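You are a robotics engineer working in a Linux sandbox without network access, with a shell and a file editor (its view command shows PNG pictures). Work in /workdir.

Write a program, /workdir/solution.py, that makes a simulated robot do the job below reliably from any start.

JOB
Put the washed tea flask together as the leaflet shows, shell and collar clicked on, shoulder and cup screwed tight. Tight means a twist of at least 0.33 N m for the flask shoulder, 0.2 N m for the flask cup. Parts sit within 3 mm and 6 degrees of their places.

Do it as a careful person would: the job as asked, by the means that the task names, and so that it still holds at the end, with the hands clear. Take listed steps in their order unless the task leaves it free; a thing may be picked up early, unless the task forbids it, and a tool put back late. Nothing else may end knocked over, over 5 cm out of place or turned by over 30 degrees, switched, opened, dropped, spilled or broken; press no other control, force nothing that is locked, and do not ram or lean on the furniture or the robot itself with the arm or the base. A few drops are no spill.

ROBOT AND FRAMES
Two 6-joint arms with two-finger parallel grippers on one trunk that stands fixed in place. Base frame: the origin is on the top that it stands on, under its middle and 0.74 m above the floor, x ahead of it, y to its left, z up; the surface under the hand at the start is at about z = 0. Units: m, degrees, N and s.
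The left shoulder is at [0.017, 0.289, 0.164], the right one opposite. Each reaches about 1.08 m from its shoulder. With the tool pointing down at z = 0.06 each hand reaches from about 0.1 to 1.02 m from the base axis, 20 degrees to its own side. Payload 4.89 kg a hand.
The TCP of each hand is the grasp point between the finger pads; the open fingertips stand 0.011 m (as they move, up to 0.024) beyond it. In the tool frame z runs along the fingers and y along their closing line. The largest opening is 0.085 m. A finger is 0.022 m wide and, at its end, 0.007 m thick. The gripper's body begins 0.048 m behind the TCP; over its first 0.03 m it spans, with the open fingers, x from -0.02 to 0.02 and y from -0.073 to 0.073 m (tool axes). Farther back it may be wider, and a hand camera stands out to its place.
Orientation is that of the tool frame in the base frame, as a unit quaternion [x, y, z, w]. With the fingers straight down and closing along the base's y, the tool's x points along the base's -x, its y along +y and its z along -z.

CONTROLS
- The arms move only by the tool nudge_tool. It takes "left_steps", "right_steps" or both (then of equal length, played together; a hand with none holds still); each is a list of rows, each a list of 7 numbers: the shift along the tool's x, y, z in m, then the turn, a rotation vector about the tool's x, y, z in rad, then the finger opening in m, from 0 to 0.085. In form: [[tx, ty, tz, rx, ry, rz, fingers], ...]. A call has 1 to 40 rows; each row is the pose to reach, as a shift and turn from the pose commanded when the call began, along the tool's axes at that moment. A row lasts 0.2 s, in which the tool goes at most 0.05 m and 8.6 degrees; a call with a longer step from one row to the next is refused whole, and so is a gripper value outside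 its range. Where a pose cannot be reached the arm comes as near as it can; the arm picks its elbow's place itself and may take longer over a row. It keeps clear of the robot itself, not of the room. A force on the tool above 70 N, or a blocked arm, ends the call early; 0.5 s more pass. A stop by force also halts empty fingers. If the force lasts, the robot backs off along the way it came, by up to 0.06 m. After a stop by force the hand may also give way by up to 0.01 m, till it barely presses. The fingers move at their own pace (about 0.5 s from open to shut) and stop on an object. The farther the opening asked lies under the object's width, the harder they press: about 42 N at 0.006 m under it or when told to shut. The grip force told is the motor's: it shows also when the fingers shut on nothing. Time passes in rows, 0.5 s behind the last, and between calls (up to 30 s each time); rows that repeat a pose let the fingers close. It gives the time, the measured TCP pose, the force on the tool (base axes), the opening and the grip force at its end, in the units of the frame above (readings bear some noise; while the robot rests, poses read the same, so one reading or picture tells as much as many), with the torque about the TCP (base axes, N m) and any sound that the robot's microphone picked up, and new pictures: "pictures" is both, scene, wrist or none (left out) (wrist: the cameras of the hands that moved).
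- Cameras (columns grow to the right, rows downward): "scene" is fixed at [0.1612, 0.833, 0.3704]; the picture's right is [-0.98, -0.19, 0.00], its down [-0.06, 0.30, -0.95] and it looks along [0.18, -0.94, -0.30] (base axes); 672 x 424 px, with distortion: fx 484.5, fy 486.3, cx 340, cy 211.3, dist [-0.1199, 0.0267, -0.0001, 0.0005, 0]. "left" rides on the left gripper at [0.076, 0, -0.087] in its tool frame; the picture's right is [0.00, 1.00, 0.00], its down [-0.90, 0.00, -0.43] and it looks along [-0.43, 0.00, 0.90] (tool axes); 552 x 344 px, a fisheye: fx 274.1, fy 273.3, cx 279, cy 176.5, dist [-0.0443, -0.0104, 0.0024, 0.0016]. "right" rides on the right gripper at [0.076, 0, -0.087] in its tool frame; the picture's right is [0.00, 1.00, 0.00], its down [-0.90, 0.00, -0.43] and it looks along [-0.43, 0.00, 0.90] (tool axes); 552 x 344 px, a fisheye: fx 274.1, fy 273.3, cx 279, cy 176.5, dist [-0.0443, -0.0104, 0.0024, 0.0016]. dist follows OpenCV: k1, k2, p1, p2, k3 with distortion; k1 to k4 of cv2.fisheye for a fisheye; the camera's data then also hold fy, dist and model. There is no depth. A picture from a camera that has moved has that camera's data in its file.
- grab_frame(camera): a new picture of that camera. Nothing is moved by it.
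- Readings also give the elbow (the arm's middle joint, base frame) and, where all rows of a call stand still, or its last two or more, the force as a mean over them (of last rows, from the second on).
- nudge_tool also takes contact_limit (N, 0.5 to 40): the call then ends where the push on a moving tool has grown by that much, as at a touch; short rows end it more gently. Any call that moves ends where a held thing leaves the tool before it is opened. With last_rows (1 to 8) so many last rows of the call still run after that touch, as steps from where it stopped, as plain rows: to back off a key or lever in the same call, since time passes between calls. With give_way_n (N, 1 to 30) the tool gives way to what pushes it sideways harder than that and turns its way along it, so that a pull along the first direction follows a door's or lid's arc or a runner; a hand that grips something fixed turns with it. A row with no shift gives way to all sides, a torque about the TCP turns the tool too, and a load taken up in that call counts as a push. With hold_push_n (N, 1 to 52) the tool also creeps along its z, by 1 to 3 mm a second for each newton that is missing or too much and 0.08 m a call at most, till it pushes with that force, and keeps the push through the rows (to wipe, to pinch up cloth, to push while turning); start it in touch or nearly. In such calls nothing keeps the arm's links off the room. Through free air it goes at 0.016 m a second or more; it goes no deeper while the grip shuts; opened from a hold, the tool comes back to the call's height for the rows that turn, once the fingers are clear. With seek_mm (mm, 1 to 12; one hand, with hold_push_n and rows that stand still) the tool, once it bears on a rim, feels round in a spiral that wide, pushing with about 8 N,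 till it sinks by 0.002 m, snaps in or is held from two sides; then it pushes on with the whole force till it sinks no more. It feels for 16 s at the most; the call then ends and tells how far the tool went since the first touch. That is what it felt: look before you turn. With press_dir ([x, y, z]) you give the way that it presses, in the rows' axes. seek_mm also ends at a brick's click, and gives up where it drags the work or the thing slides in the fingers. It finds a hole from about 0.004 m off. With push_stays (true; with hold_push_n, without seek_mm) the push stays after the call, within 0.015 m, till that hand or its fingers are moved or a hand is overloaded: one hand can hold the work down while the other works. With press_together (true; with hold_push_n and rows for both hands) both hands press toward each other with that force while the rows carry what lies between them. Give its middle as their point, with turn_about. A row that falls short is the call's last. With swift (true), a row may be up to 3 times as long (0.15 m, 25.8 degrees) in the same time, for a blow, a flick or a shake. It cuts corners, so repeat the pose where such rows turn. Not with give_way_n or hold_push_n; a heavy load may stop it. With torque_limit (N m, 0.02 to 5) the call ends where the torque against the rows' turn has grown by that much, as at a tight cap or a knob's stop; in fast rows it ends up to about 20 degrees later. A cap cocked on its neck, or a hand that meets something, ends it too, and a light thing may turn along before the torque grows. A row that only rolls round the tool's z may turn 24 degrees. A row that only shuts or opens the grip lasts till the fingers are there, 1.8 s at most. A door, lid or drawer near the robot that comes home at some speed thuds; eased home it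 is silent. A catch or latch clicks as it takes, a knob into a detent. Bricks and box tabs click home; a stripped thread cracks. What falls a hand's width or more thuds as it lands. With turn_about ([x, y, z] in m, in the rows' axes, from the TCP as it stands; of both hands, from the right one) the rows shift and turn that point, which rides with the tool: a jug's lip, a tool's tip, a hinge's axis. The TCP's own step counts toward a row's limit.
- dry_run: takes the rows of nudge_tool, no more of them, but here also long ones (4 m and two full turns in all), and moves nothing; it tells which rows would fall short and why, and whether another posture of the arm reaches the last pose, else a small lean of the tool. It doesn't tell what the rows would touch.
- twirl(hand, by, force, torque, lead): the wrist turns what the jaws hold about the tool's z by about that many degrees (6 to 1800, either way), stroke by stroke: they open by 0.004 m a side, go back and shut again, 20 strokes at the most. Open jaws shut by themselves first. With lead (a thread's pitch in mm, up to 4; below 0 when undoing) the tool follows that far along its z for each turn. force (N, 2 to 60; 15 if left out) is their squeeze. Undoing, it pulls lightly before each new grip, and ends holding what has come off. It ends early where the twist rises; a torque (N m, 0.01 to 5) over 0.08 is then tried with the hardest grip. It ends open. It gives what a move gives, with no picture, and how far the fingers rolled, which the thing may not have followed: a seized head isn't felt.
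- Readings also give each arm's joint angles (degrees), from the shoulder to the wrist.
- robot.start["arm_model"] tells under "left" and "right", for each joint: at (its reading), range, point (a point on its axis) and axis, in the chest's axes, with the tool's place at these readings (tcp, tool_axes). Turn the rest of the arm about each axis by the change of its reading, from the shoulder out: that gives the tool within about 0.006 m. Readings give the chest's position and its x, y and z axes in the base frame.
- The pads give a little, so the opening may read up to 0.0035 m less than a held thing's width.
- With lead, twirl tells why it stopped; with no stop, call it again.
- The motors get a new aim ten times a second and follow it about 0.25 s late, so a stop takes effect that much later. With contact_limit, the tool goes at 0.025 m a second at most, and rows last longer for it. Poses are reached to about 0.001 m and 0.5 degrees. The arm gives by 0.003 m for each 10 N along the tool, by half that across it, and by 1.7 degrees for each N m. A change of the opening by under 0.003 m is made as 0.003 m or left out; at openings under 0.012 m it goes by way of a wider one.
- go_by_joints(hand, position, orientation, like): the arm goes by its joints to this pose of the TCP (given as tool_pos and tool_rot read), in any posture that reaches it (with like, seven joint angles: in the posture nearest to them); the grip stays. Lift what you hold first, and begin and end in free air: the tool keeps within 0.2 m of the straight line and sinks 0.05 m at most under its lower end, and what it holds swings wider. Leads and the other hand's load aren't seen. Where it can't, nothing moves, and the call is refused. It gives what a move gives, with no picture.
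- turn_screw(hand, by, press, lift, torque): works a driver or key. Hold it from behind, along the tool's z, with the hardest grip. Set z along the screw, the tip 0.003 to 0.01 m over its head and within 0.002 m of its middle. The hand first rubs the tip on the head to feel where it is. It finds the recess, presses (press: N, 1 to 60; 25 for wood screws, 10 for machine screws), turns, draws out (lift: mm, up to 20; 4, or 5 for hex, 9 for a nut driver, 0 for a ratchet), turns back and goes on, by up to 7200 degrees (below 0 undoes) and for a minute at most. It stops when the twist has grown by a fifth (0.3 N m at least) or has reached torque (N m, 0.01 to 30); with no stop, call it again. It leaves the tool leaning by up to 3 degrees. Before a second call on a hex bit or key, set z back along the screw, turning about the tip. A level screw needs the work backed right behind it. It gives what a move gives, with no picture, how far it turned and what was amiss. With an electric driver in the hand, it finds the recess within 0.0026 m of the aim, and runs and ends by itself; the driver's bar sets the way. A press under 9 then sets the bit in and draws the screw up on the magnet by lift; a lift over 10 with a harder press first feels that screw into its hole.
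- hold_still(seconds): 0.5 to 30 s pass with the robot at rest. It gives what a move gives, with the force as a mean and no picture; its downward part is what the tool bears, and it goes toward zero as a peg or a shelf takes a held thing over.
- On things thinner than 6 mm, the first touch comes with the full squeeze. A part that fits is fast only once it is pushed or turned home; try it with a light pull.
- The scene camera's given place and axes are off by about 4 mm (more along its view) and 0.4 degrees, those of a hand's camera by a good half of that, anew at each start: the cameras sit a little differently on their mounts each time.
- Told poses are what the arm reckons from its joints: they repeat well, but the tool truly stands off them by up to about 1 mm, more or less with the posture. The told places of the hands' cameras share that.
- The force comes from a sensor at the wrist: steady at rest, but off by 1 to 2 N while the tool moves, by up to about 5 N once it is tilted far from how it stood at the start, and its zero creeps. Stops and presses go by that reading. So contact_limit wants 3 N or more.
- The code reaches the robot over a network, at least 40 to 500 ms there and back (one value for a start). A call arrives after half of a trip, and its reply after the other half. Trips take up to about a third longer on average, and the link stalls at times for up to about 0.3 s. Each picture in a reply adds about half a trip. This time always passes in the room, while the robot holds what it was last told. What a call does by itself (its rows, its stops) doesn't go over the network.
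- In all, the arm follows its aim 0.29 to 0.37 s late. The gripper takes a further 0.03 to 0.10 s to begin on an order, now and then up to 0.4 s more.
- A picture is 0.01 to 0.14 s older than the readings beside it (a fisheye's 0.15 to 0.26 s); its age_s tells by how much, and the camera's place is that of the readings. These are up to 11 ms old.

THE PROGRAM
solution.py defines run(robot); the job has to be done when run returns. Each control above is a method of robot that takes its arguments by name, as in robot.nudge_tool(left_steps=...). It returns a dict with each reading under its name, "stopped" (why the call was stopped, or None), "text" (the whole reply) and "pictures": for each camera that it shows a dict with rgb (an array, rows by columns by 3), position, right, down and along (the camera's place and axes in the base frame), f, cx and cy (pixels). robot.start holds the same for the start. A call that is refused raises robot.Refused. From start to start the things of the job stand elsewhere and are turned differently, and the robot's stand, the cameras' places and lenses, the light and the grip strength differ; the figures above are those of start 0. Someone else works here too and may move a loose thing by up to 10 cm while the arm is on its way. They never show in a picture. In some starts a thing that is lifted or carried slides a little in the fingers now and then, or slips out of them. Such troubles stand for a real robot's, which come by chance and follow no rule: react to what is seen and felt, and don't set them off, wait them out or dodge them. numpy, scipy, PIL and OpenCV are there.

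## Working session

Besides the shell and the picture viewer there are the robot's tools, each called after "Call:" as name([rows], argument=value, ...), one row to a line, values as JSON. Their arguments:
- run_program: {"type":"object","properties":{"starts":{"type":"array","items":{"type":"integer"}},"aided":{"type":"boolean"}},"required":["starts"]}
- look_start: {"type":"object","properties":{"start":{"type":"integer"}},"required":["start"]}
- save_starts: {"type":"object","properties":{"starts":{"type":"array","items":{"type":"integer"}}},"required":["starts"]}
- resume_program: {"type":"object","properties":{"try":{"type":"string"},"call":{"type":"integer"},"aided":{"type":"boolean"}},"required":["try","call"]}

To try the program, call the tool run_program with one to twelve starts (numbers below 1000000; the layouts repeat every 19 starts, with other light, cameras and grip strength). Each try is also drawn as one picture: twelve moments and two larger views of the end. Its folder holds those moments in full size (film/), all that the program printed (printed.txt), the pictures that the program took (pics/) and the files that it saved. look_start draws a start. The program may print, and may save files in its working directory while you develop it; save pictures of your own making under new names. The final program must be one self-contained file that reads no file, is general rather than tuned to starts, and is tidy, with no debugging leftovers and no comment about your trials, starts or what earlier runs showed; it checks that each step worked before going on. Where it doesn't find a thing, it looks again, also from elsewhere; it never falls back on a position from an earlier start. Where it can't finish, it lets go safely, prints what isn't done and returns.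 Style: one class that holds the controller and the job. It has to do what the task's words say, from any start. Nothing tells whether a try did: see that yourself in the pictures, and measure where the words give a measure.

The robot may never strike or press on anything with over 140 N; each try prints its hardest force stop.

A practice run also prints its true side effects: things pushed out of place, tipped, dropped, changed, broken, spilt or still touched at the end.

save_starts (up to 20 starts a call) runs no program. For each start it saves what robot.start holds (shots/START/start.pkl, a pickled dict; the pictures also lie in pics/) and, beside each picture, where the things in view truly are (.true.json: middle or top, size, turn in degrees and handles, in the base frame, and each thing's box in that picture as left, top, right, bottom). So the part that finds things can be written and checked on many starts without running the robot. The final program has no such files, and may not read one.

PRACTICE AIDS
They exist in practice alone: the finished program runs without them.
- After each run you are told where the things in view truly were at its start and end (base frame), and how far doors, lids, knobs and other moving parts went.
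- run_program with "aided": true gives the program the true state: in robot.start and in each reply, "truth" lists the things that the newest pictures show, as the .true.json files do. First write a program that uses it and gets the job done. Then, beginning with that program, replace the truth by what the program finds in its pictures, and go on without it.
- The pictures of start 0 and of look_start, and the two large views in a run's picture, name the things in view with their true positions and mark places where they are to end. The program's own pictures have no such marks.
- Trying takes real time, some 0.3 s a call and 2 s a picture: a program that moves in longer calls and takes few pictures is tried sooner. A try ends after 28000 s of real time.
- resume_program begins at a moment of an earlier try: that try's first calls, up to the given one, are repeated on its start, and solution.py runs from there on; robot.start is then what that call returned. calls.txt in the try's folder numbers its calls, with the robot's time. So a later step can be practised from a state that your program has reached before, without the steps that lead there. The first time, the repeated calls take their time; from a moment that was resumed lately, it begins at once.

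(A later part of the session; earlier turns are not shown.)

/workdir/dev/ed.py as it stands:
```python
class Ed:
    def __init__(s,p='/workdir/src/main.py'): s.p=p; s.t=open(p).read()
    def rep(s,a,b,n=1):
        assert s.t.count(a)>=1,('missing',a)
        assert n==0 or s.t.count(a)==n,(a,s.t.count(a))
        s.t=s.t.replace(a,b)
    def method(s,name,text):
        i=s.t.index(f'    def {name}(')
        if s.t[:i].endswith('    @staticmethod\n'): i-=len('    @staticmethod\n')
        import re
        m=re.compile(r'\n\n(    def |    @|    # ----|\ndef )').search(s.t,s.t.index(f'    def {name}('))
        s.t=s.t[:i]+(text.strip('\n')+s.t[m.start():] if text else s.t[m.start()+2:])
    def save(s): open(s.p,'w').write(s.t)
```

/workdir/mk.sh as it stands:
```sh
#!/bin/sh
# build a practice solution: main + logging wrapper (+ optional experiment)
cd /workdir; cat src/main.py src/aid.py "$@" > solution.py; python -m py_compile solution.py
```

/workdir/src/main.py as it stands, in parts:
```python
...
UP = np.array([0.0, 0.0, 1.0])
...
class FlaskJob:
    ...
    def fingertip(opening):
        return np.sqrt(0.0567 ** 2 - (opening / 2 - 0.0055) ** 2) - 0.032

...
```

Call:
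run_program(starts=[250,251,252,253,254,255,256,257], aided=true)

```text
start 250: the program ran to its end; ended at 316 s after 146 calls; force stops 0; side effects: none; picture: runs/090_start250/film.png
truly, at the start (base frame, m): flask foot middle [0.251, -0.074, 0.01], turned -86.0 degrees; liner pad middle [0.192, 0.072, 0.014], turned 10.0 degrees; flask liner middle [0.315, 0.13, 0.097], turned 48.0 degrees; neck seal middle [0.19, 0.288, 0.01], turned 132.0 degrees; tea strainer middle [0.264, 0.29, 0.035], turned 53.0 degrees; flask cork middle [0.191, 0.216, 0.02], turned -164.0 degrees; flask shell middle [0.394, -0.225, 0.072], turned -158.0 degrees; flask shoulder middle [0.215, -0.24, 0.039], turned -90.0 degrees; pouring collar middle [0.2, -0.355, 0.012], turned -90.0 degrees; flask cup middle [0.324, -0.431, 0.039], turned 175.0 degrees; tea flask leaflet middle [0.594, -0.058, 0.133], turned -91.0 degrees; grey draining tray middle [0.3, 0.165, 0.007], turned -90.0 degrees; grey draining tray middle [0.3, -0.325, 0.006], turned -90.0 degrees
truly, at the end (base frame, m): flask foot middle [0.251, -0.074, 0.01], turned -86.0 degrees; liner pad middle [0.251, -0.074, 0.02], turned 26.0 degrees; flask liner middle [0.315, 0.13, 0.097], turned 48.0 degrees; neck seal middle [0.19, 0.288, 0.01], turned 132.0 degrees; tea strainer middle [0.264, 0.29, 0.035], turned 53.0 degrees; flask cork middle [0.191, 0.216, 0.02], turned -164.0 degrees; flask shell middle [0.394, -0.225, 0.072], turned -158.0 degrees; flask shoulder middle [0.215, -0.24, 0.039], turned -90.0 degrees; pouring collar middle [0.2, -0.355, 0.012], turned -90.0 degrees; flask cup middle [0.324, -0.431, 0.039], turned 175.0 degrees; grey draining tray middle [0.3, -0.325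, 0.006], turned -90.0 degrees; grey draining tray middle [0.3, 0.165, 0.007], turned -90.0 degrees; purple towel middle [0.245, 0.588, 0.015], its own corners [[0.296, 0.549, 0.001], [0.267, 0.641, 0.001], [0.163, 0.679, 0.002], [0.206, 0.433, 0.012]], 44% lying open
[116.8] MOVED pad [0.192, 0.072, 0.014] -> [0.222, 0.119, 0.014] tilt 0 (pick_pad)
drop trouble the pad is no longer where it was
[121.5] DROPPED [0.222, 0.119, 0.014] tilt 0 off 0.195 foot [0.251, -0.074, 0.01] w 0.0204
[123.4] TRUTH pad [0.222, 0.119, 0.014] tilt 0
[201.3] orange at [ 0.356 -0.153  0.022] off 0.131 vote 0.07
[309.8] end [0.251, -0.074, 0.02] tilt 0 off 0.000 foot [0.251, -0.074, 0.01] w 0.0459
Stopped because SUCCESS. Not fitted: pad, shell, liner, seal, shoulder, collar, strainer, cork, cup.

start 251: the program ran to its end; ended at 472 s after 254 calls; force stops 0; side effects: none; picture: runs/090_start251/film.png
truly, at the start (base frame, m): flask foot middle [0.355, 0.022, 0.01], turned -94.0 degrees; liner pad middle [0.31, 0.165, 0.014], turned -90.0 degrees; flask liner middle [0.517, 0.025, 0.093], turned -62.0 degrees; neck seal middle [0.504, 0.261, 0.01], turned 159.0 degrees; tea strainer middle [0.369, 0.247, 0.035], turned -14.0 degrees; flask cork middle [0.387, 0.31, 0.02], turned -115.0 degrees; flask shell middle [0.468, -0.145, 0.072], turned 173.0 degrees; flask shoulder middle [0.306, -0.145, 0.039], turned -87.0 degrees; pouring collar middle [0.297, -0.261, 0.012], turned -87.0 degrees; flask cup middle [0.371, -0.349, 0.039], turned 132.0 degrees; tea flask leaflet middle [0.69, -0.006, 0.133], turned -89.0 degrees; grey draining tray middle [0.4, 0.265, 0.007], turned -90.0 degrees; grey draining tray middle [0.395, -0.226, 0.006], turned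 -87.0 degrees
truly, at the end (base frame, m): flask foot middle [0.355, 0.022, 0.01], turned -94.0 degrees; liner pad middle [0.355, 0.023, 0.02], turned -114.0 degrees; flask liner middle [0.517, 0.025, 0.093], turned -62.0 degrees; neck seal middle [0.504, 0.261, 0.01], turned 159.0 degrees; tea strainer middle [0.369, 0.247, 0.035], turned -14.0 degrees; flask cork middle [0.387, 0.31, 0.02], turned -115.0 degrees; flask shell middle [0.468, -0.145, 0.072], turned 173.0 degrees; flask shoulder middle [0.306, -0.145, 0.039], turned -87.0 degrees; pouring collar middle [0.297, -0.261, 0.012], turned -87.0 degrees; flask cup middle [0.371, -0.349, 0.039], turned 132.0 degrees; grey draining tray middle [0.4, 0.265, 0.007], turned -90.0 degrees; grey draining tray middle [0.395, -0.226, 0.006], turned -87.0 degrees
[124.2] DROPPED [0.385, 0.063, 0.024] tilt 36 off 0.051 foot [0.355, 0.022, 0.01] w 0.02
[125.7] TRUTH pad [0.385, 0.063, 0.024] tilt 36
[194.6] orange at [0.384 0.06  0.022] off 0.047 vote 0.92
[207.1]    gripped 0.0515 force 3.4 [-2.0000e-02  5.4039e+01]
[219.0] MOVED pad [0.385, 0.063, 0.024] -> [0.309, 0.163, 0.015] tilt 2 (show_pad)
[219.0] before release [0.309, 0.163, 0.015] tilt 2 off 0.148 foot [0.355, 0.022, 0.01] w 0.0512
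[290.4] orange at [0.307 0.13  0.022] off 0.118 vote 0.12
[328.0] MOVED pad [0.309, 0.163, 0.014] -> [0.352, 0.155, 0.014] tilt 0 (locate_pad)
[402.9] orange at [0.352 0.125 0.022] off 0.103 vote 0.13
[466.6] end [0.355, 0.023, 0.02] tilt 0 off 0.001 foot [0.355, 0.022, 0.01] w 0.046
Stopped because SUCCESS. Not fitted: pad, shell, liner, seal, shoulder, collar, strainer, cork, cup.

start 252: the program ran to its end; ended at 432 s after 204 calls; force stops 0; side effects: none; picture: runs/090_start252/film.png
truly, at the start (base frame, m): flask foot middle [0.371, 0.006, 0.01], turned -110.0 degrees; liner pad middle [0.344, 0.129, 0.014], turned -19.0 degrees; flask liner middle [0.514, 0.124, 0.097], turned -58.0 degrees; neck seal middle [0.364, 0.263, 0.01], turned 24.0 degrees; tea strainer middle [0.478, 0.278, 0.035], turned -45.0 degrees; flask cork middle [0.417, 0.379, 0.02], turned 39.0 degrees; flask shell middle [0.442, -0.2, 0.072], turned -56.0 degrees; flask shoulder middle [0.277, -0.159, 0.039], turned -92.0 degrees; pouring collar middle [0.258, -0.273, 0.012], turned -92.0 degrees; flask cup middle [0.384, -0.353, 0.039], turned 104.0 degrees; grey draining tray middle [0.391, 0.254, 0.007], turned -90.0 degrees; tea flask leaflet middle [0.68, -0.007, 0.133], turned -89.0 degrees; grey draining tray middle [0.359, -0.248, 0.006], turned -92.0 degrees
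truly, at the end (base frame, m): flask foot middle [0.371, 0.005, 0.01], turned -110.0 degrees; liner pad middle [0.371, 0.005, 0.02], turned -18.0 degrees; flask liner middle [0.516, 0.121, 0.097], turned -58.0 degrees; neck seal middle [0.365, 0.259, 0.01], turned 24.0 degrees; tea strainer middle [0.479, 0.275, 0.035], turned -44.0 degrees; flask cork middle [0.416, 0.375, 0.02], turned 40.0 degrees; flask shell middle [0.442, -0.2, 0.072], turned -56.0 degrees; flask shoulder middle [0.277, -0.159, 0.039], turned -92.0 degrees; pouring collar middle [0.258, -0.273, 0.012], turned -92.0 degrees; flask cup middle [0.384, -0.353, 0.039], turned 104.0 degrees; grey draining tray middle [0.392, 0.25, 0.007], turned -89.0 degrees; grey draining tray middle [0.359, -0.248, 0.006], turned -92.0 degrees
[139.7] DROPPED [0.393, 0.025, 0.029] tilt 0 off 0.029 foot [0.371, 0.006, 0.01] w 0.0199
[141.6] TRUTH pad [0.393, 0.025, 0.029] tilt 0
[220.9] orange at [0.392 0.025 0.022] off 0.029 vote 0.80
[234.4]    gripped 0.0524 force 4.8 [-2.0000e-02  4.1689e+01]
[244.7] MOVED pad [0.393, 0.025, 0.029] -> [0.345, 0.129, 0.016] tilt 0 (show_pad)
[244.7] before release [0.345, 0.129, 0.016] tilt 0 off 0.126 foot [0.371, 0.006, 0.01] w 0.0521
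[257.2] MOVED pad [0.345, 0.129, 0.016] -> [0.347, 0.125, 0.014] tilt 0 (survey_)
[257.2] MOVED liner [0.514, 0.124, 0.097] -> [0.516, 0.121, 0.097] tilt 0 (survey_)
[257.2] MOVED seal [0.364, 0.263, 0.01] -> [0.365, 0.259, 0.01] tilt 0 (survey_)
[257.2] MOVED strainer [0.478, 0.278, 0.035] -> [0.479, 0.275, 0.035] tilt 0 (survey_)
[257.2] MOVED cork [0.417, 0.379, 0.02] -> [0.416, 0.375, 0.02] tilt 0 (survey_)
[326.4] orange at [0.347 0.116 0.022] off 0.113 vote 0.57
[425.9] end [0.371, 0.005, 0.02] tilt 0 off 0.000 foot [0.371, 0.005, 0.01] w 0.0459
Stopped because SUCCESS. Not fitted: pad, shell, liner, seal, shoulder, collar, strainer, cork, cup.

start 253: the program ran to its end; ended at 475 s after 248 calls; force stops 0; side effects: none; picture: runs/090_start253/film.png
truly, at the start (base frame, m): flask foot middle [0.336, 0.054, 0.01], turned -90.0 degrees; liner pad middle [0.325, 0.189, 0.014], turned -40.0 degrees; flask liner middle [0.472, 0.059, 0.093], turned -87.0 degrees; neck seal middle [0.474, 0.44, 0.01], turned 173.0 degrees; tea strainer middle [0.294, 0.448, 0.035], turned -26.0 degrees; flask cork middle [0.367, 0.309, 0.02], turned -42.0 degrees; flask shell middle [0.462, -0.107, 0.072], turned -136.0 degrees; flask shoulder middle [0.315, -0.09, 0.039], turned -90.0 degrees; pouring collar middle [0.3, -0.205, 0.012], turned -90.0 degrees; flask cup middle [0.431, -0.298, 0.039], turned 121.0 degrees; grey draining tray middle [0.4, -0.175, 0.006], turned -90.0 degrees; tea flask leaflet middle [0.685, 0.07, 0.133], turned -90.0 degrees; grey draining tray middle [0.394, 0.311, 0.007], turned -89.0 degrees
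truly, at the end (base frame, m): flask foot middle [0.336, 0.054, 0.01], turned -90.0 degrees; liner pad middle [0.336, 0.053, 0.02], turned -27.0 degrees; flask liner middle [0.472, 0.059, 0.093], turned -87.0 degrees; neck seal middle [0.474, 0.44, 0.01], turned 173.0 degrees; tea strainer middle [0.294, 0.448, 0.035], turned -26.0 degrees; flask cork middle [0.367, 0.309, 0.02], turned -42.0 degrees; flask shell middle [0.462, -0.107, 0.072], turned -136.0 degrees; flask shoulder middle [0.315, -0.09, 0.039], turned -90.0 degrees; pouring collar middle [0.3, -0.205, 0.012], turned -90.0 degrees; flask cup middle [0.431, -0.298, 0.039], turned 121.0 degrees; grey draining tray middle [0.394, 0.311, 0.007], turned -89.0 degrees; grey draining tray middle [0.4, -0.175, 0.006], turned -90.0 degrees
[137.1] DROPPED [0.327, 0.06, 0.026] tilt 13 off 0.011 foot [0.336, 0.054, 0.01] w 0.0201
[139.1] TRUTH pad [0.327, 0.06, 0.026] tilt 13
[215.8] orange at [0.324 0.062 0.022] off 0.014 vote 0.84
[229.3]    gripped 0.0525 force 4.9 [-2.00000e-02  3.23973e+02]
[239.2] MOVED pad [0.327, 0.06, 0.026] -> [0.328, 0.187, 0.019] tilt 10 (show_pad)
[239.2] before release [0.328, 0.187, 0.019] tilt 10 off 0.133 foot [0.336, 0.054, 0.01] w 0.0519
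[251.2] MOVED pad [0.328, 0.187, 0.019] -> [0.33, 0.185, 0.014] tilt 0 (survey_)
[318.7] orange at [0.33  0.162 0.022] off 0.107 vote 0.18
[402.1] SLID pad 2.4
[469.9] end [0.336, 0.053, 0.02] tilt 0 off 0.001 foot [0.336, 0.054, 0.01] w 0.0459
Stopped because SUCCESS. Not fitted: pad, shell, liner, seal, shoulder, collar, strainer, cork, cup.

start 254: the program ran to its end; ended at 371 s after 205 calls; force stops 0; side effects: none; picture: runs/090_start254/film.png
truly, at the start (base frame, m): flask foot middle [0.354, -0.024, 0.01], turned -92.0 degrees; liner pad middle [0.27, 0.11, 0.014], turned -79.0 degrees; flask liner middle [0.503, -0.041, 0.093], turned 113.0 degrees; neck seal middle [0.366, 0.346, 0.01], turned -83.0 degrees; tea strainer middle [0.445, 0.338, 0.035], turned 26.0 degrees; flask cork middle [0.323, 0.232, 0.02], turned -42.0 degrees; flask shell middle [0.434, -0.25, 0.072], turned -99.0 degrees; flask shoulder middle [0.305, -0.199, 0.039], turned -99.0 degrees; pouring collar middle [0.273, -0.31, 0.012], turned -99.0 degrees; flask cup middle [0.441, -0.408, 0.039], turned 70.0 degrees; grey draining tray middle [0.4, 0.215, 0.007], turned -90.0 degrees; tea flask leaflet middle [0.69, -0.037, 0.133], turned -90.0 degrees; grey draining tray middle [0.377, -0.296, 0.006], turned -99.0 degrees
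truly, at the end (base frame, m): flask foot middle [0.354, -0.024, 0.01], turned -92.0 degrees; liner pad middle [0.354, -0.023, 0.02], turned -86.0 degrees; flask liner middle [0.503, -0.041, 0.093], turned 113.0 degrees; neck seal middle [0.366, 0.346, 0.01], turned -83.0 degrees; tea strainer middle [0.445, 0.338, 0.035], turned 26.0 degrees; flask cork middle [0.322, 0.232, 0.02], turned -42.0 degrees; flask shell middle [0.434, -0.25, 0.072], turned -99.0 degrees; flask shoulder middle [0.305, -0.199, 0.039], turned -99.0 degrees; pouring collar middle [0.273, -0.31, 0.012], turned -99.0 degrees; flask cup middle [0.441, -0.408, 0.039], turned 70.0 degrees; grey draining tray middle [0.377, -0.296, 0.006], turned -99.0 degrees; grey draining tray middle [0.399, 0.215, 0.007], turned -90.0 degrees; purple towel middle [0.345, 0.638, 0.015], its own corners [[0.396, 0.599, 0.001], [0.368, 0.691, 0.001], [0.264, 0.729, 0.002], [0.306, 0.482, 0.012]], 44% lying open
[118.1] DROPPED [0.357, 0.013, 0.029] tilt 0 off 0.037 foot [0.354, -0.024, 0.01] w 0.0199
[119.4] TRUTH pad [0.357, 0.013, 0.029] tilt 0
[186.9] orange at [0.358 0.013 0.022] off 0.037 vote 0.79
[200.0]    gripped 0.0515 force 3.9 [-2.0000e-02  2.6404e+02]
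[209.4] MOVED pad [0.357, 0.013, 0.029] -> [0.271, 0.111, 0.016] tilt 0 (show_pad)
[209.4] before release [0.271, 0.111, 0.016] tilt 0 off 0.158 foot [0.354, -0.024, 0.01] w 0.0512
[279.6] orange at [0.273 0.081 0.022] off 0.132 vote 0.14
[365.6] end [0.354, -0.023, 0.02] tilt 0 off 0.001 foot [0.354, -0.024, 0.01] w 0.0459
Stopped because SUCCESS. Not fitted: pad, shell, liner, seal, shoulder, collar, strainer, cork, cup.

start 255: the program ran to its end; ended at 404 s after 206 calls; force stops 0; side effects: none; picture: runs/090_start255/film.png
truly, at the start (base frame, m): flask foot middle [0.34, -0.083, 0.01], turned -88.0 degrees; liner pad middle [0.314, 0.036, 0.014], turned 26.0 degrees; flask liner middle [0.415, 0.13, 0.097], turned 125.0 degrees; neck seal middle [0.314, 0.139, 0.01], turned 81.0 degrees; tea strainer middle [0.472, 0.234, 0.035], turned 158.0 degrees; flask cork middle [0.412, 0.257, 0.02], turned -106.0 degrees; flask shell middle [0.432, -0.276, 0.072], turned -87.0 degrees; flask shoulder middle [0.295, -0.253, 0.039], turned -87.0 degrees; pouring collar middle [0.287, -0.368, 0.012], turned -87.0 degrees; flask cup middle [0.397, -0.402, 0.039], turned -48.0 degrees; tea flask leaflet middle [0.693, -0.076, 0.133], turned -91.0 degrees; grey draining tray middle [0.4, 0.165, 0.007], turned -90.0 degrees; grey draining tray middle [0.385, -0.332, 0.006], turned -87.0 degrees
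truly, at the end (base frame, m): flask foot middle [0.34, -0.083, 0.01], turned -88.0 degrees; liner pad middle [0.341, -0.083, 0.02], turned -2.0 degrees; flask liner middle [0.415, 0.13, 0.097], turned 125.0 degrees; neck seal middle [0.314, 0.139, 0.01], turned 81.0 degrees; tea strainer middle [0.472, 0.234, 0.035], turned 158.0 degrees; flask cork middle [0.412, 0.257, 0.02], turned -106.0 degrees; flask shell middle [0.432, -0.276, 0.072], turned -87.0 degrees; flask shoulder middle [0.295, -0.253, 0.039], turned -87.0 degrees; pouring collar middle [0.287, -0.368, 0.012], turned -87.0 degrees; flask cup middle [0.397, -0.402, 0.039], turned -48.0 degrees; grey draining tray middle [0.385, -0.332, 0.006], turned -87.0 degrees; grey draining tray middle [0.4, 0.165, 0.007], turned -90.0 degrees; purple towel middle [0.345, 0.588, 0.015], its own corners [[0.396, 0.549, 0.001], [0.367, 0.641, 0.001], [0.263, 0.679, 0.002], [0.306, 0.433, 0.012]], 44% lying open
[124.8] DROPPED [0.294, -0.066, 0.025] tilt 38 off 0.049 foot [0.34, -0.083, 0.01] w 0.0202
[126.5] TRUTH pad [0.294, -0.066, 0.025] tilt 38
[199.4] orange at [ 0.297 -0.067  0.022] off 0.047 vote 0.89
[213.1]    gripped 0.0511 force 3.4 [-2.00000e-02  3.39664e+02]
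[224.9] MOVED pad [0.294, -0.066, 0.025] -> [0.314, 0.035, 0.02] tilt 14 (show_pad)
[224.9] before release [0.314, 0.035, 0.02] tilt 14 off 0.121 foot [0.34, -0.083, 0.01] w 0.0511
[237.1] MOVED pad [0.314, 0.035, 0.02] -> [0.317, 0.036, 0.018] tilt 7 (survey_)
[300.6] orange at [0.318 0.027 0.022] off 0.112 vote 0.52
[397.7] end [0.341, -0.083, 0.02] tilt 0 off 0.001 foot [0.34, -0.083, 0.01] w 0.0461
Stopped because SUCCESS. Not fitted: pad, shell, liner, seal, shoulder, collar, strainer, cork, cup.

start 256: the program ran to its end; ended at 442 s after 203 calls; force stops 0; side effects: none; picture: runs/090_start256/film.png
truly, at the start (base frame, m): flask foot middle [0.301, 0.031, 0.01], turned -88.0 degrees; liner pad middle [0.341, 0.163, 0.014], turned -165.0 degrees; flask liner middle [0.435, -0.015, 0.093], turned -1.0 degrees; neck seal middle [0.301, 0.306, 0.01], turned -94.0 degrees; tea strainer middle [0.439, 0.25, 0.035], turned 89.0 degrees; flask cork middle [0.339, 0.379, 0.02], turned -99.0 degrees; flask shell middle [0.444, -0.165, 0.072], turned 70.0 degrees; flask shoulder middle [0.267, -0.173, 0.039], turned -90.0 degrees; pouring collar middle [0.252, -0.288, 0.012], turned -90.0 degrees; flask cup middle [0.406, -0.346, 0.039], turned -78.0 degrees; tea flask leaflet middle [0.688, 0.063, 0.133], turned -87.0 degrees; grey draining tray middle [0.352, -0.258, 0.006], turned -90.0 degrees; grey draining tray middle [0.39, 0.267, 0.007], turned -89.0 degrees
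truly, at the end (base frame, m): flask foot middle [0.301, 0.031, 0.01], turned -88.0 degrees; liner pad middle [0.301, 0.032, 0.02], turned -170.0 degrees; flask liner middle [0.435, -0.015, 0.093], turned -1.0 degrees; neck seal middle [0.301, 0.306, 0.01], turned -94.0 degrees; tea strainer middle [0.439, 0.25, 0.035], turned 89.0 degrees; flask cork middle [0.339, 0.379, 0.02], turned -99.0 degrees; flask shell middle [0.444, -0.165, 0.072], turned 70.0 degrees; flask shoulder middle [0.267, -0.173, 0.039], turned -90.0 degrees; pouring collar middle [0.252, -0.288, 0.012], turned -90.0 degrees; flask cup middle [0.406, -0.346, 0.039], turned -78.0 degrees; grey draining tray middle [0.39, 0.267, 0.007], turned -89.0 degrees; grey draining tray middle [0.352, -0.258, 0.006], turned -90.0 degrees
[140.7] DROPPED [0.299, 0.043, 0.026] tilt 13 off 0.012 foot [0.301, 0.031, 0.01] w 0.0201
[142.7] TRUTH pad [0.299, 0.043, 0.026] tilt 13
[223.7] orange at [0.299 0.043 0.022] off 0.013 vote 0.79
[238.2]    gripped 0.0524 force 4.8 [-2.00000e-02  2.79866e+02]
[248.8] MOVED pad [0.299, 0.043, 0.026] -> [0.342, 0.162, 0.015] tilt 1 (show_pad)
[248.8] before release [0.342, 0.162, 0.015] tilt 1 off 0.137 foot [0.301, 0.031, 0.01] w 0.052
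[333.3] orange at [0.347 0.136 0.022] off 0.115 vote 0.18
[436.6] end [0.301, 0.032, 0.02] tilt 0 off 0.001 foot [0.301, 0.031, 0.01] w 0.0459
Stopped because SUCCESS. Not fitted: pad, shell, liner, seal, shoulder, collar, strainer, cork, cup.

start 257: the program ran to its end; ended at 547 s after 294 calls; force stops 0; side effects: none; picture: runs/090_start257/film.png
truly, at the start (base frame, m): flask foot middle [0.318, 0.003, 0.01], turned -79.0 degrees; liner pad middle [0.224, 0.175, 0.014], turned 175.0 degrees; flask liner middle [0.415, 0.144, 0.097], turned -125.0 degrees; neck seal middle [0.329, 0.246, 0.01], turned -52.0 degrees; tea strainer middle [0.369, 0.399, 0.035], turned -132.0 degrees; flask cork middle [0.253, 0.391, 0.02], turned 98.0 degrees; flask shell middle [0.385, -0.183, 0.072], turned 156.0 degrees; flask shoulder middle [0.221, -0.159, 0.039], turned -91.0 degrees; pouring collar middle [0.203, -0.274, 0.012], turned -91.0 degrees; flask cup middle [0.296, -0.354, 0.039], turned -179.0 degrees; tea flask leaflet middle [0.641, 0.003, 0.133], turned -88.0 degrees; grey draining tray middle [0.35, 0.265, 0.007], turned -90.0 degrees; grey draining tray middle [0.304, -0.246, 0.006], turned -91.0 degrees
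truly, at the end (base frame, m): flask foot middle [0.318, 0.003, 0.01], turned -79.0 degrees; liner pad middle [0.267, 0.091, 0.017], turned -133.0 degrees; flask liner middle [0.415, 0.144, 0.097], turned -125.0 degrees; neck seal middle [0.329, 0.246, 0.01], turned -52.0 degrees; tea strainer middle [0.369, 0.399, 0.035], turned -132.0 degrees; flask cork middle [0.253, 0.391, 0.02], turned 98.0 degrees; flask shell middle [0.385, -0.183, 0.072], turned 156.0 degrees; flask shoulder middle [0.221, -0.159, 0.039], turned -91.0 degrees; pouring collar middle [0.203, -0.274, 0.012], turned -91.0 degrees; flask cup middle [0.296, -0.354, 0.039], turned -179.0 degrees; grey draining tray middle [0.35, 0.265, 0.007], turned -90.0 degrees; grey draining tray middle [0.304, -0.246, 0.006], turned -91.0 degrees
[121.6] DROPPED [0.267, 0.091, 0.017] tilt 163 off 0.102 foot [0.318, 0.003, 0.01] w 0.0199
[123.0] TRUTH pad [0.267, 0.091, 0.017] tilt 163
[189.8] orange at [0.267 0.091 0.022] off 0.102 vote 0.86
[274.3] orange at [0.267 0.092 0.022] off 0.102 vote 0.86
[340.6] orange at [0.267 0.091 0.022] off 0.102 vote 0.86
[340.6] TROUBLE the pad is nowhere to be seen
Trying again because the pad is nowhere to be seen.
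[345.9] TRUTH pad [0.267, 0.091, 0.017] tilt 163
[407.0] orange at [0.267 0.092 0.022] off 0.102 vote 0.86
[483.5] orange at [0.267 0.091 0.022] off 0.102 vote 0.86
[547.2] orange at [0.267 0.091 0.022] off 0.102 vote 0.86
[547.2] TROUBLE the pad is nowhere to be seen
Stopped because the pad is nowhere to be seen. Not fitted: pad, shell, liner, seal, shoulder, collar, strainer, cork, cup.
```

```bash
cd /workdir && python - <<'E'
import sys; sys.path.insert(0,'dev')
from ed import Ed
e=Ed()
e.rep("[0.055, 0.075], [0.018, 0.011])","[0.025, 0.075], [0.025, 0.011])")
e.rep('''bottom=(self.fingertip(width) + 0.008) * UP, axes=rotation.inv(),
                         width=0.0, room=0.085)''','''bottom=(self.fingertip(width) + 0.005) * UP, axes=rotation.inv(),
                         width=0.0, room=width + 0.005)''')
e.save()
E
./mk.sh dev/xj.py; cat dev/bench3.txt
```

```text
(no output)
```

Call:
run_program(starts=[252,255,258,259,260,261,262,263], aided=true)

```text
start 252: the program ran to its end; ended at 414 s after 201 calls; force stops 0; side effects: none; picture: runs/091_start252/film.png
truly, at the start (base frame, m): flask foot middle [0.371, 0.006, 0.01], turned -110.0 degrees; liner pad middle [0.344, 0.129, 0.014], turned -19.0 degrees; flask liner middle [0.514, 0.124, 0.097], turned -58.0 degrees; neck seal middle [0.364, 0.263, 0.01], turned 24.0 degrees; tea strainer middle [0.478, 0.278, 0.035], turned -45.0 degrees; flask cork middle [0.417, 0.379, 0.02], turned 39.0 degrees; flask shell middle [0.442, -0.2, 0.072], turned -56.0 degrees; flask shoulder middle [0.277, -0.159, 0.039], turned -92.0 degrees; pouring collar middle [0.258, -0.273, 0.012], turned -92.0 degrees; flask cup middle [0.384, -0.353, 0.039], turned 104.0 degrees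; grey draining tray middle [0.391, 0.254, 0.007], turned -90.0 degrees; tea flask leaflet middle [0.68, -0.007, 0.133], turned -89.0 degrees; grey draining tray middle [0.359, -0.248, 0.006], turned -92.0 degrees
truly, at the end (base frame, m): flask foot middle [0.371, 0.006, 0.01], turned -110.0 degrees; liner pad middle [0.371, 0.005, 0.02], turned -17.0 degrees; flask liner middle [0.514, 0.124, 0.097], turned -58.0 degrees; neck seal middle [0.364, 0.263, 0.01], turned 24.0 degrees; tea strainer middle [0.478, 0.278, 0.035], turned -45.0 degrees; flask cork middle [0.417, 0.379, 0.02], turned 39.0 degrees; flask shell middle [0.442, -0.2, 0.072], turned -56.0 degrees; flask shoulder middle [0.277, -0.159, 0.039], turned -92.0 degrees; pouring collar middle [0.258, -0.273, 0.012], turned -92.0 degrees; flask cup middle [0.384, -0.353, 0.039], turned 104.0 degrees; grey draining tray middle [0.391, 0.254, 0.007], turned -90.0 degrees; grey draining tray middle [0.359, -0.248, 0.006], turned -92.0 degrees
[128.2] DROPPED [0.393, 0.024, 0.029] tilt 0 off 0.028 foot [0.371, 0.006, 0.01] w 0.0199
[130.1] TRUTH pad [0.393, 0.024, 0.029] tilt 0
[209.3] orange at [0.393 0.026 0.022] off 0.029 vote 0.81
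[222.3]    gripped 0.0524 force 6.1 [-2.0000e-02  4.2184e+01]
[231.9] MOVED pad [0.393, 0.024, 0.029] -> [0.343, 0.131, 0.014] tilt 0 (show_pad)
[231.9] before release [0.343, 0.131, 0.014] tilt 0 off 0.128 foot [0.371, 0.006, 0.01] w 0.0521
[314.6] orange at [0.343 0.116 0.022] off 0.113 vote 0.28
[408.1] end [0.371, 0.005, 0.02] tilt 0 off 0.001 foot [0.371, 0.006, 0.01] w 0.0459
Stopped because SUCCESS. Not fitted: pad, shell, liner, seal, shoulder, collar, strainer, cork, cup.

start 255: the program ran to its end; ended at 389 s after 207 calls; force stops 0; side effects: none; picture: runs/091_start255/film.png
truly, at the start (base frame, m): flask foot middle [0.34, -0.083, 0.01], turned -88.0 degrees; liner pad middle [0.314, 0.036, 0.014], turned 26.0 degrees; flask liner middle [0.415, 0.13, 0.097], turned 125.0 degrees; neck seal middle [0.314, 0.139, 0.01], turned 81.0 degrees; tea strainer middle [0.472, 0.234, 0.035], turned 158.0 degrees; flask cork middle [0.412, 0.257, 0.02], turned -106.0 degrees; flask shell middle [0.432, -0.276, 0.072], turned -87.0 degrees; flask shoulder middle [0.295, -0.253, 0.039], turned -87.0 degrees; pouring collar middle [0.287, -0.368, 0.012], turned -87.0 degrees; flask cup middle [0.397, -0.402, 0.039], turned -48.0 degrees; tea flask leaflet middle [0.693, -0.076, 0.133], turned -91.0 degrees; grey draining tray middle [0.4, 0.165, 0.007], turned -90.0 degrees; grey draining tray middle [0.385, -0.332, 0.006], turned -87.0 degrees
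truly, at the end (base frame, m): flask foot middle [0.34, -0.083, 0.01], turned -88.0 degrees; liner pad middle [0.34, -0.084, 0.02], turned 5.0 degrees; flask liner middle [0.415, 0.13, 0.097], turned 125.0 degrees; neck seal middle [0.314, 0.139, 0.01], turned 81.0 degrees; tea strainer middle [0.472, 0.234, 0.035], turned 158.0 degrees; flask cork middle [0.412, 0.257, 0.02], turned -106.0 degrees; flask shell middle [0.432, -0.276, 0.072], turned -87.0 degrees; flask shoulder middle [0.295, -0.253, 0.039], turned -87.0 degrees; pouring collar middle [0.287, -0.368, 0.012], turned -87.0 degrees; flask cup middle [0.397, -0.402, 0.039], turned -48.0 degrees; grey draining tray middle [0.385, -0.332, 0.006], turned -87.0 degrees; grey draining tray middle [0.4, 0.165, 0.007], turned -90.0 degrees; purple towel middle [0.345, 0.588, 0.015], its own corners [[0.396, 0.549, 0.001], [0.367, 0.641, 0.001], [0.263, 0.679, 0.002], [0.306, 0.433, 0.012]], 44% lying open
[116.0] DROPPED [0.294, -0.066, 0.025] tilt 38 off 0.049 foot [0.34, -0.083, 0.01] w 0.0202
[117.6] TRUTH pad [0.294, -0.066, 0.025] tilt 38
[190.6] orange at [ 0.297 -0.067  0.022] off 0.047 vote 0.89
[203.3]    gripped 0.0511 force 3.3 [-2.00000e-02  3.40792e+02]
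[214.9] MOVED pad [0.294, -0.066, 0.025] -> [0.315, 0.035, 0.02] tilt 13 (show_pad)
[214.9] before release [0.315, 0.035, 0.02] tilt 13 off 0.121 foot [0.34, -0.083, 0.01] w 0.0511
[226.9] MOVED pad [0.315, 0.035, 0.02] -> [0.318, 0.035, 0.018] tilt 7 (survey_)
[290.5] orange at [0.319 0.027 0.022] off 0.112 vote 0.52
[382.9] end [0.34, -0.084, 0.02] tilt 0 off 0.001 foot [0.34, -0.083, 0.01] w 0.0461
Stopped because SUCCESS. Not fitted: pad, shell, liner, seal, shoulder, collar, strainer, cork, cup.

start 258: the program ran to its end; ended at 363 s after 206 calls; force stops 0; side effects: none; picture: runs/091_start258/film.png
truly, at the start (base frame, m): flask foot middle [0.297, -0.034, 0.01], turned -86.0 degrees; liner pad middle [0.261, 0.085, 0.014], turned 38.0 degrees; flask liner middle [0.47, -0.019, 0.093], turned -167.0 degrees; neck seal middle [0.26, 0.27, 0.01], turned 104.0 degrees; tea strainer middle [0.331, 0.278, 0.035], turned -12.0 degrees; flask cork middle [0.436, 0.22, 0.02], turned 138.0 degrees; flask shell middle [0.428, -0.164, 0.072], turned 98.0 degrees; flask shoulder middle [0.239, -0.206, 0.039], turned -86.0 degrees; pouring collar middle [0.232, -0.322, 0.012], turned -86.0 degrees; flask cup middle [0.357, -0.367, 0.039], turned -77.0 degrees; tea flask leaflet middle [0.644, -0.051, 0.133], turned -90.0 degrees; grey draining tray middle [0.338, 0.207, 0.007], turned -88.0 degrees
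truly, at the end (base frame, m): flask foot middle [0.297, -0.034, 0.01], turned -87.0 degrees; liner pad middle [0.297, -0.035, 0.02], turned 43.0 degrees; flask liner middle [0.47, -0.019, 0.093], turned -167.0 degrees; neck seal middle [0.26, 0.27, 0.01], turned 104.0 degrees; tea strainer middle [0.331, 0.278, 0.035], turned -12.0 degrees; flask cork middle [0.436, 0.22, 0.02], turned 138.0 degrees; flask shell middle [0.428, -0.164, 0.072], turned 98.0 degrees; flask shoulder middle [0.239, -0.206, 0.039], turned -86.0 degrees; pouring collar middle [0.232, -0.322, 0.012], turned -86.0 degrees; flask cup middle [0.357, -0.367, 0.039], turned -77.0 degrees; grey draining tray middle [0.33, -0.285, 0.006], turned -86.0 degrees; grey draining tray middle [0.338, 0.207, 0.007], turned -88.0 degrees
[109.5] DROPPED [0.28, 0.042, 0.021] tilt 25 off 0.078 foot [0.297, -0.034, 0.01] w 0.0199
[110.9] TRUTH pad [0.28, 0.042, 0.021] tilt 25
[178.2] orange at [0.28  0.042 0.022] off 0.077 vote 0.85
[190.5]    gripped 0.0517 force 10.8 [-2.00000e-02  2.83234e+02]
[201.3] MOVED pad [0.28, 0.042, 0.021] -> [0.261, 0.085, 0.016] tilt 1 (show_pad)
[201.3] before release [0.261, 0.085, 0.016] tilt 1 off 0.124 foot [0.297, -0.034, 0.01] w 0.0517
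[273.0] orange at [0.262 0.077 0.022] off 0.116 vote 0.57
[357.8] end [0.297, -0.035, 0.02] tilt 0 off 0.001 foot [0.297, -0.034, 0.01] w 0.046
Stopped because SUCCESS. Not fitted: pad, shell, liner, seal, shoulder, collar, strainer, cork, cup.

start 259: the program ran to its end; ended at 372 s after 207 calls; force stops 0; side effects: none; picture: runs/091_start259/film.png
truly, at the start (base frame, m): flask foot middle [0.36, -0.072, 0.01], turned -95.0 degrees; liner pad middle [0.289, 0.057, 0.014], turned -135.0 degrees; flask liner middle [0.504, -0.072, 0.093], turned -170.0 degrees; neck seal middle [0.342, 0.15, 0.01], turned -90.0 degrees; tea strainer middle [0.357, 0.24, 0.035], turned 35.0 degrees; flask cork middle [0.288, 0.24, 0.02], turned 149.0 degrees; flask shell middle [0.424, -0.287, 0.072], turned -98.0 degrees; flask shoulder middle [0.295, -0.238, 0.039], turned -98.0 degrees; pouring collar middle [0.264, -0.351, 0.012], turned -98.0 degrees; flask cup middle [0.38, -0.45, 0.039], turned 63.0 degrees; tea flask leaflet middle [0.685, -0.08, 0.133], turned -90.0 degrees; grey draining tray middle [0.368, -0.334, 0.006], turned -98.0 degrees; grey draining tray middle [0.4, 0.165, 0.007], turned -90.0 degrees
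truly, at the end (base frame, m): flask foot middle [0.36, -0.072, 0.01], turned -95.0 degrees; liner pad middle [0.36, -0.071, 0.02], turned -120.0 degrees; flask liner middle [0.504, -0.072, 0.093], turned -170.0 degrees; neck seal middle [0.342, 0.15, 0.01], turned -90.0 degrees; tea strainer middle [0.357, 0.24, 0.035], turned 35.0 degrees; flask cork middle [0.288, 0.24, 0.02], turned 149.0 degrees; flask shell middle [0.424, -0.287, 0.072], turned -98.0 degrees; flask shoulder middle [0.295, -0.238, 0.039], turned -98.0 degrees; pouring collar middle [0.264, -0.351, 0.012], turned -98.0 degrees; flask cup middle [0.38, -0.45, 0.039], turned 63.0 degrees; grey draining tray middle [0.368, -0.334, 0.006], turned -98.0 degrees; grey draining tray middle [0.4, 0.165, 0.007], turned -90.0 degrees; purple towel middle [0.345, 0.588, 0.015], its own corners [[0.396, 0.549, 0.001], [0.367, 0.641, 0.001], [0.263, 0.679, 0.002], [0.306, 0.433, 0.012]], 44% lying open
[115.3] DROPPED [0.311, -0.068, 0.025] tilt 37 off 0.049 foot [0.36, -0.072, 0.01] w 0.02
[116.8] TRUTH pad [0.311, -0.068, 0.025] tilt 37
[186.2] orange at [ 0.312 -0.067  0.022] off 0.048 vote 0.92
[199.2]    gripped 0.0516 force 5.6 [-2.00000e-02  3.55623e+02]
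[211.2] MOVED pad [0.311, -0.068, 0.025] -> [0.289, 0.057, 0.023] tilt 17 (show_pad)
[211.2] before release [0.289, 0.057, 0.023] tilt 17 off 0.147 foot [0.36, -0.072, 0.01] w 0.0512
[223.1] MOVED pad [0.289, 0.057, 0.023] -> [0.293, 0.057, 0.014] tilt 0 (survey_)
[282.9] orange at [0.295 0.039 0.022] off 0.128 vote 0.23
[366.5] end [0.36, -0.071, 0.02] tilt 0 off 0.001 foot [0.36, -0.072, 0.01] w 0.046
Stopped because SUCCESS. Not fitted: pad, shell, liner, seal, shoulder, collar, strainer, cork, cup.

start 260: the program ran to its end; ended at 530 s after 292 calls; force stops 0; side effects: none; picture: runs/091_start260/film.png
truly, at the start (base frame, m): flask foot middle [0.295, 0.02, 0.01], turned -90.0 degrees; liner pad middle [0.26, 0.165, 0.014], turned -90.0 degrees; flask liner middle [0.35, 0.146, 0.097], turned -109.0 degrees; neck seal middle [0.378, 0.342, 0.01], turned 112.0 degrees; tea strainer middle [0.296, 0.33, 0.035], turned 25.0 degrees; flask cork middle [0.341, 0.27, 0.02], turned 1.0 degrees; flask shell middle [0.4, -0.171, 0.072], turned -90.0 degrees; flask shoulder middle [0.265, -0.14, 0.039], turned -90.0 degrees; pouring collar middle [0.25, -0.255, 0.012], turned -90.0 degrees; flask cup middle [0.325, -0.347, 0.039], turned -112.0 degrees; tea flask leaflet middle [0.647, 0.019, 0.133], turned -89.0 degrees; grey draining tray middle [0.35, 0.265, 0.007], turned -90.0 degrees; grey draining tray middle [0.35, -0.225, 0.006], turned -90.0 degrees
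truly, at the end (base frame, m): flask foot middle [0.295, 0.02, 0.01], turned -90.0 degrees; liner pad middle [0.421, 0.036, 0.027], turned 147.0 degrees; flask liner middle [0.35, 0.147, 0.097], turned -109.0 degrees; neck seal middle [0.378, 0.342, 0.01], turned 112.0 degrees; tea strainer middle [0.296, 0.33, 0.035], turned 25.0 degrees; flask cork middle [0.341, 0.27, 0.02], turned 1.0 degrees; flask shell middle [0.4, -0.171, 0.072], turned -90.0 degrees; flask shoulder middle [0.265, -0.14, 0.039], turned -90.0 degrees; pouring collar middle [0.25, -0.255, 0.012], turned -90.0 degrees; flask cup middle [0.325, -0.347, 0.039], turned -112.0 degrees; grey draining tray middle [0.35, 0.265, 0.007], turned -90.0 degrees; grey draining tray middle [0.35, -0.225, 0.006], turned -90.0 degrees
drop trouble the pad slipped out of the fingers
[111.3] DROPPED [0.421, 0.036, 0.027] tilt 90 off 0.127 foot [0.295, 0.02, 0.01] w 0.0
[112.5] TRUTH pad [0.421, 0.036, 0.027] tilt 90
[179.4] orange at [0.404 0.032 0.022] off 0.110 vote 0.23
[256.0] orange at [0.404 0.03  0.022] off 0.109 vote 0.22
[321.1] orange at [0.405 0.03  0.022] off 0.110 vote 0.24
[321.1] TROUBLE the pad is nowhere to be seen
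Trying again because the pad is nowhere to be seen.
[325.6] TRUTH pad [0.421, 0.036, 0.027] tilt 90
[388.2] orange at [0.404 0.031 0.022] off 0.109 vote 0.23
[464.0] orange at [0.404 0.031 0.022] off 0.109 vote 0.22
[529.7] orange at [0.405 0.03  0.022] off 0.110 vote 0.25
[529.7] TROUBLE the pad is nowhere to be seen
Stopped because the pad is nowhere to be seen. Not fitted: pad, shell, liner, seal, shoulder, collar, strainer, cork, cup.

start 261: the program ran to its end; ended at 389 s after 206 calls; force stops 0; side effects: none; picture: runs/091_start261/film.png
truly, at the start (base frame, m): flask foot middle [0.345, 0.063, 0.01], turned -64.0 degrees; liner pad middle [0.296, 0.223, 0.014], turned 47.0 degrees; flask liner middle [0.481, 0.196, 0.097], turned 163.0 degrees; neck seal middle [0.386, 0.331, 0.01], turned 66.0 degrees; tea strainer middle [0.439, 0.416, 0.035], turned -172.0 degrees; flask cork middle [0.302, 0.453, 0.02], turned -85.0 degrees; flask shell middle [0.406, -0.138, 0.072], turned 110.0 degrees; flask shoulder middle [0.27, -0.115, 0.039], turned -95.0 degrees; pouring collar middle [0.246, -0.228, 0.012], turned -95.0 degrees; flask cup middle [0.436, -0.293, 0.039], turned -95.0 degrees; tea flask leaflet middle [0.684, 0.068, 0.133], turned -91.0 degrees; grey draining tray middle [0.348, -0.207, 0.006], turned -95.0 degrees; grey draining tray middle [0.4, 0.315, 0.007], turned -90.0 degrees
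truly, at the end (base frame, m): flask foot middle [0.345, 0.063, 0.01], turned -64.0 degrees; liner pad middle [0.345, 0.063, 0.02], turned 54.0 degrees; flask liner middle [0.481, 0.196, 0.097], turned 163.0 degrees; neck seal middle [0.386, 0.331, 0.01], turned 66.0 degrees; tea strainer middle [0.439, 0.416, 0.035], turned -172.0 degrees; flask cork middle [0.302, 0.453, 0.02], turned -85.0 degrees; flask shell middle [0.406, -0.138, 0.072], turned 110.0 degrees; flask shoulder middle [0.27, -0.115, 0.039], turned -95.0 degrees; pouring collar middle [0.246, -0.228, 0.012], turned -95.0 degrees; flask cup middle [0.436, -0.293, 0.039], turned -95.0 degrees; grey draining tray middle [0.4, 0.315, 0.007], turned -90.0 degrees; grey draining tray middle [0.348, -0.207, 0.006], turned -95.0 degrees
[119.4] DROPPED [0.361, 0.111, 0.024] tilt 35 off 0.051 foot [0.345, 0.063, 0.01] w 0.02
[121.0] TRUTH pad [0.361, 0.111, 0.024] tilt 35
[192.7] orange at [0.36  0.11  0.022] off 0.049 vote 0.92
[205.0]    gripped 0.0512 force 4.5 [-2.00e-02  7.23e+01]
[218.7] MOVED pad [0.361, 0.111, 0.024] -> [0.295, 0.219, 0.015] tilt 0 (show_pad)
[218.7] before release [0.295, 0.219, 0.015] tilt 0 off 0.164 foot [0.345, 0.063, 0.01] w 0.0508
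[295.0] orange at [0.346 0.06  0.022] off 0.003 vote 0.00
[384.0] end [0.345, 0.063, 0.02] tilt 0 off 0.000 foot [0.345, 0.063, 0.01] w 0.046
Stopped because SUCCESS. Not fitted: pad, shell, liner, seal, shoulder, collar, strainer, cork, cup.

start 262: the program ran to its end; ended at 445 s after 206 calls; force stops 0; side effects: none; picture: runs/091_start262/film.png
truly, at the start (base frame, m): flask foot middle [0.304, -0.085, 0.01], turned 8.0 degrees; liner pad middle [0.31, 0.065, 0.014], turned -90.0 degrees; flask liner middle [0.409, 0.038, 0.097], turned -4.0 degrees; neck seal middle [0.394, 0.285, 0.01], turned 27.0 degrees; tea strainer middle [0.46, 0.256, 0.035], turned -23.0 degrees; flask cork middle [0.503, 0.182, 0.02], turned -58.0 degrees; flask shell middle [0.409, -0.311, 0.072], turned -91.0 degrees; flask shoulder middle [0.275, -0.278, 0.039], turned -91.0 degrees; pouring collar middle [0.258, -0.393, 0.012], turned -91.0 degrees; flask cup middle [0.374, -0.436, 0.039], turned 50.0 degrees; tea flask leaflet middle [0.686, -0.101, 0.133], turned -90.0 degrees; grey draining tray middle [0.4, 0.165, 0.007], turned -90.0 degrees; grey draining tray middle [0.359, -0.365, 0.006], turned -91.0 degrees
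truly, at the end (base frame, m): flask foot middle [0.304, -0.085, 0.01], turned 8.0 degrees; liner pad middle [0.304, -0.085, 0.02], turned -99.0 degrees; flask liner middle [0.409, 0.038, 0.097], turned -5.0 degrees; neck seal middle [0.394, 0.285, 0.01], turned 27.0 degrees; tea strainer middle [0.46, 0.256, 0.035], turned -23.0 degrees; flask cork middle [0.503, 0.182, 0.02], turned -58.0 degrees; flask shell middle [0.409, -0.311, 0.072], turned -91.0 degrees; flask shoulder middle [0.275, -0.278, 0.039], turned -91.0 degrees; pouring collar middle [0.258, -0.393, 0.012], turned -91.0 degrees; flask cup middle [0.374, -0.436, 0.039], turned 50.0 degrees; grey draining tray middle [0.359, -0.365, 0.006], turned -91.0 degrees; grey draining tray middle [0.4, 0.165, 0.007], turned -90.0 degrees; purple towel middle [0.345, 0.588, 0.015], its own corners [[0.396, 0.549, 0.001], [0.367, 0.641, 0.001], [0.263, 0.679, 0.002], [0.306, 0.433, 0.012]], 44% lying open
[132.7] DROPPED [0.314, -0.031, 0.023] tilt 31 off 0.055 foot [0.304, -0.085, 0.01] w 0.02
[134.8] TRUTH pad [0.314, -0.031, 0.023] tilt 31
[217.9] orange at [ 0.313 -0.033  0.022] off 0.054 vote 0.90
[231.5]    gripped 0.0524 force 6.0 [-1.7000e-02  6.5078e+01]
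[247.2] MOVED pad [0.314, -0.031, 0.023] -> [0.311, 0.068, 0.023] tilt 18 (show_pad)
[247.2] before release [0.311, 0.068, 0.023] tilt 18 off 0.153 foot [0.304, -0.085, 0.01] w 0.0519
[260.9] MOVED pad [0.311, 0.068, 0.023] -> [0.31, 0.064, 0.014] tilt 0 (survey_)
[333.5] orange at [0.371 0.013 0.022] off 0.120 vote 0.07
[438.2] end [0.304, -0.085, 0.02] tilt 0 off 0.000 foot [0.304, -0.085, 0.01] w 0.046
Stopped because SUCCESS. Not fitted: pad, shell, liner, seal, shoulder, collar, strainer, cork, cup.

start 263: the program ran to its end; ended at 370 s after 206 calls; force stops 0; side effects: none; picture: runs/091_start263/film.png
truly, at the start (base frame, m): flask foot middle [0.361, 0.03, 0.01], turned -93.0 degrees; liner pad middle [0.272, 0.174, 0.014], turned -90.0 degrees; flask liner middle [0.489, 0.008, 0.093], turned 167.0 degrees; neck seal middle [0.306, 0.396, 0.01], turned 20.0 degrees; tea strainer middle [0.312, 0.254, 0.035], turned -136.0 degrees; flask cork middle [0.497, 0.254, 0.02], turned -8.0 degrees; flask shell middle [0.415, -0.181, 0.072], turned 142.0 degrees; flask shoulder middle [0.265, -0.145, 0.039], turned -96.0 degrees; pouring collar middle [0.238, -0.258, 0.012], turned -96.0 degrees; flask cup middle [0.408, -0.358, 0.039], turned -175.0 degrees; tea flask leaflet middle [0.686, 0.046, 0.133], turned -89.0 degrees; grey draining tray middle [0.4, 0.265, 0.007], turned -90.0 degrees; grey draining tray middle [0.341, -0.238, 0.006], turned -96.0 degrees
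truly, at the end (base frame, m): flask foot middle [0.361, 0.03, 0.01], turned -93.0 degrees; liner pad middle [0.361, 0.03, 0.02], turned -105.0 degrees; flask liner middle [0.489, 0.008, 0.093], turned 167.0 degrees; neck seal middle [0.306, 0.396, 0.01], turned 20.0 degrees; tea strainer middle [0.312, 0.254, 0.035], turned -136.0 degrees; flask cork middle [0.497, 0.254, 0.02], turned -8.0 degrees; flask shell middle [0.415, -0.181, 0.072], turned 142.0 degrees; flask shoulder middle [0.265, -0.145, 0.039], turned -96.0 degrees; pouring collar middle [0.238, -0.258, 0.012], turned -96.0 degrees; flask cup middle [0.408, -0.358, 0.039], turned -175.0 degrees; grey draining tray middle [0.4, 0.265, 0.007], turned -90.0 degrees; grey draining tray middle [0.341, -0.238, 0.006], turned -96.0 degrees
[114.9] DROPPED [0.397, 0.079, 0.021] tilt 25 off 0.061 foot [0.361, 0.03, 0.01] w 0.02
[116.2] TRUTH pad [0.397, 0.079, 0.021] tilt 25
[184.2] orange at [0.396 0.079 0.022] off 0.060 vote 0.91
[195.8]    gripped 0.0519 force 5.9 [-1.1000e-02  5.3926e+01]
[209.7] MOVED pad [0.397, 0.079, 0.021] -> [0.271, 0.173, 0.016] tilt 0 (show_pad)
[209.7] before release [0.271, 0.173, 0.016] tilt 0 off 0.169 foot [0.361, 0.03, 0.01] w 0.0513
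[280.7] orange at [0.272 0.137 0.022] off 0.139 vote 0.11
[364.8] end [0.361, 0.03, 0.02] tilt 0 off 0.000 foot [0.361, 0.03, 0.01] w 0.046
Stopped because SUCCESS. Not fitted: pad, shell, liner, seal, shoulder, collar, strainer, cork, cup.
```

```bash
cd /workdir; cat dev/bench3.txt; ps aux | grep bench3 | head
```

```text
shoulder 104 err max 1.9 least score 0.62 rejected before [] limit 0.42
pad 104 err max 1.6 least score 0.79 rejected before [] limit 0.5
shell 104 err max 2.1 least score 0.55 rejected before [] limit 0.38
seal 104 err max 1.6 least score 0.67 rejected before [] limit 0.53
foot 104 err max 1.8 least score 0.66 rejected before [] limit 0.33
cup 104 err max 1.8 least score 0.59 rejected before [] limit 0.46
cork 104 err max 1.5 least score 0.76 rejected before [] limit 0.64
collar 104 err max 1.9 least score 0.46 rejected before [] limit 0.38
liner 104 err max 2.1 least score 0.35 rejected before [] limit 0.28
strainer 104 err max 3.6 least score 0.4 rejected before [] limit 0.38

real	20m47.267s
user	32m17.041s
sys	0m14.894s
agent    18425  0.0  0.0   4320  2684 ?        S    03:19   0:00 grep bench3
```

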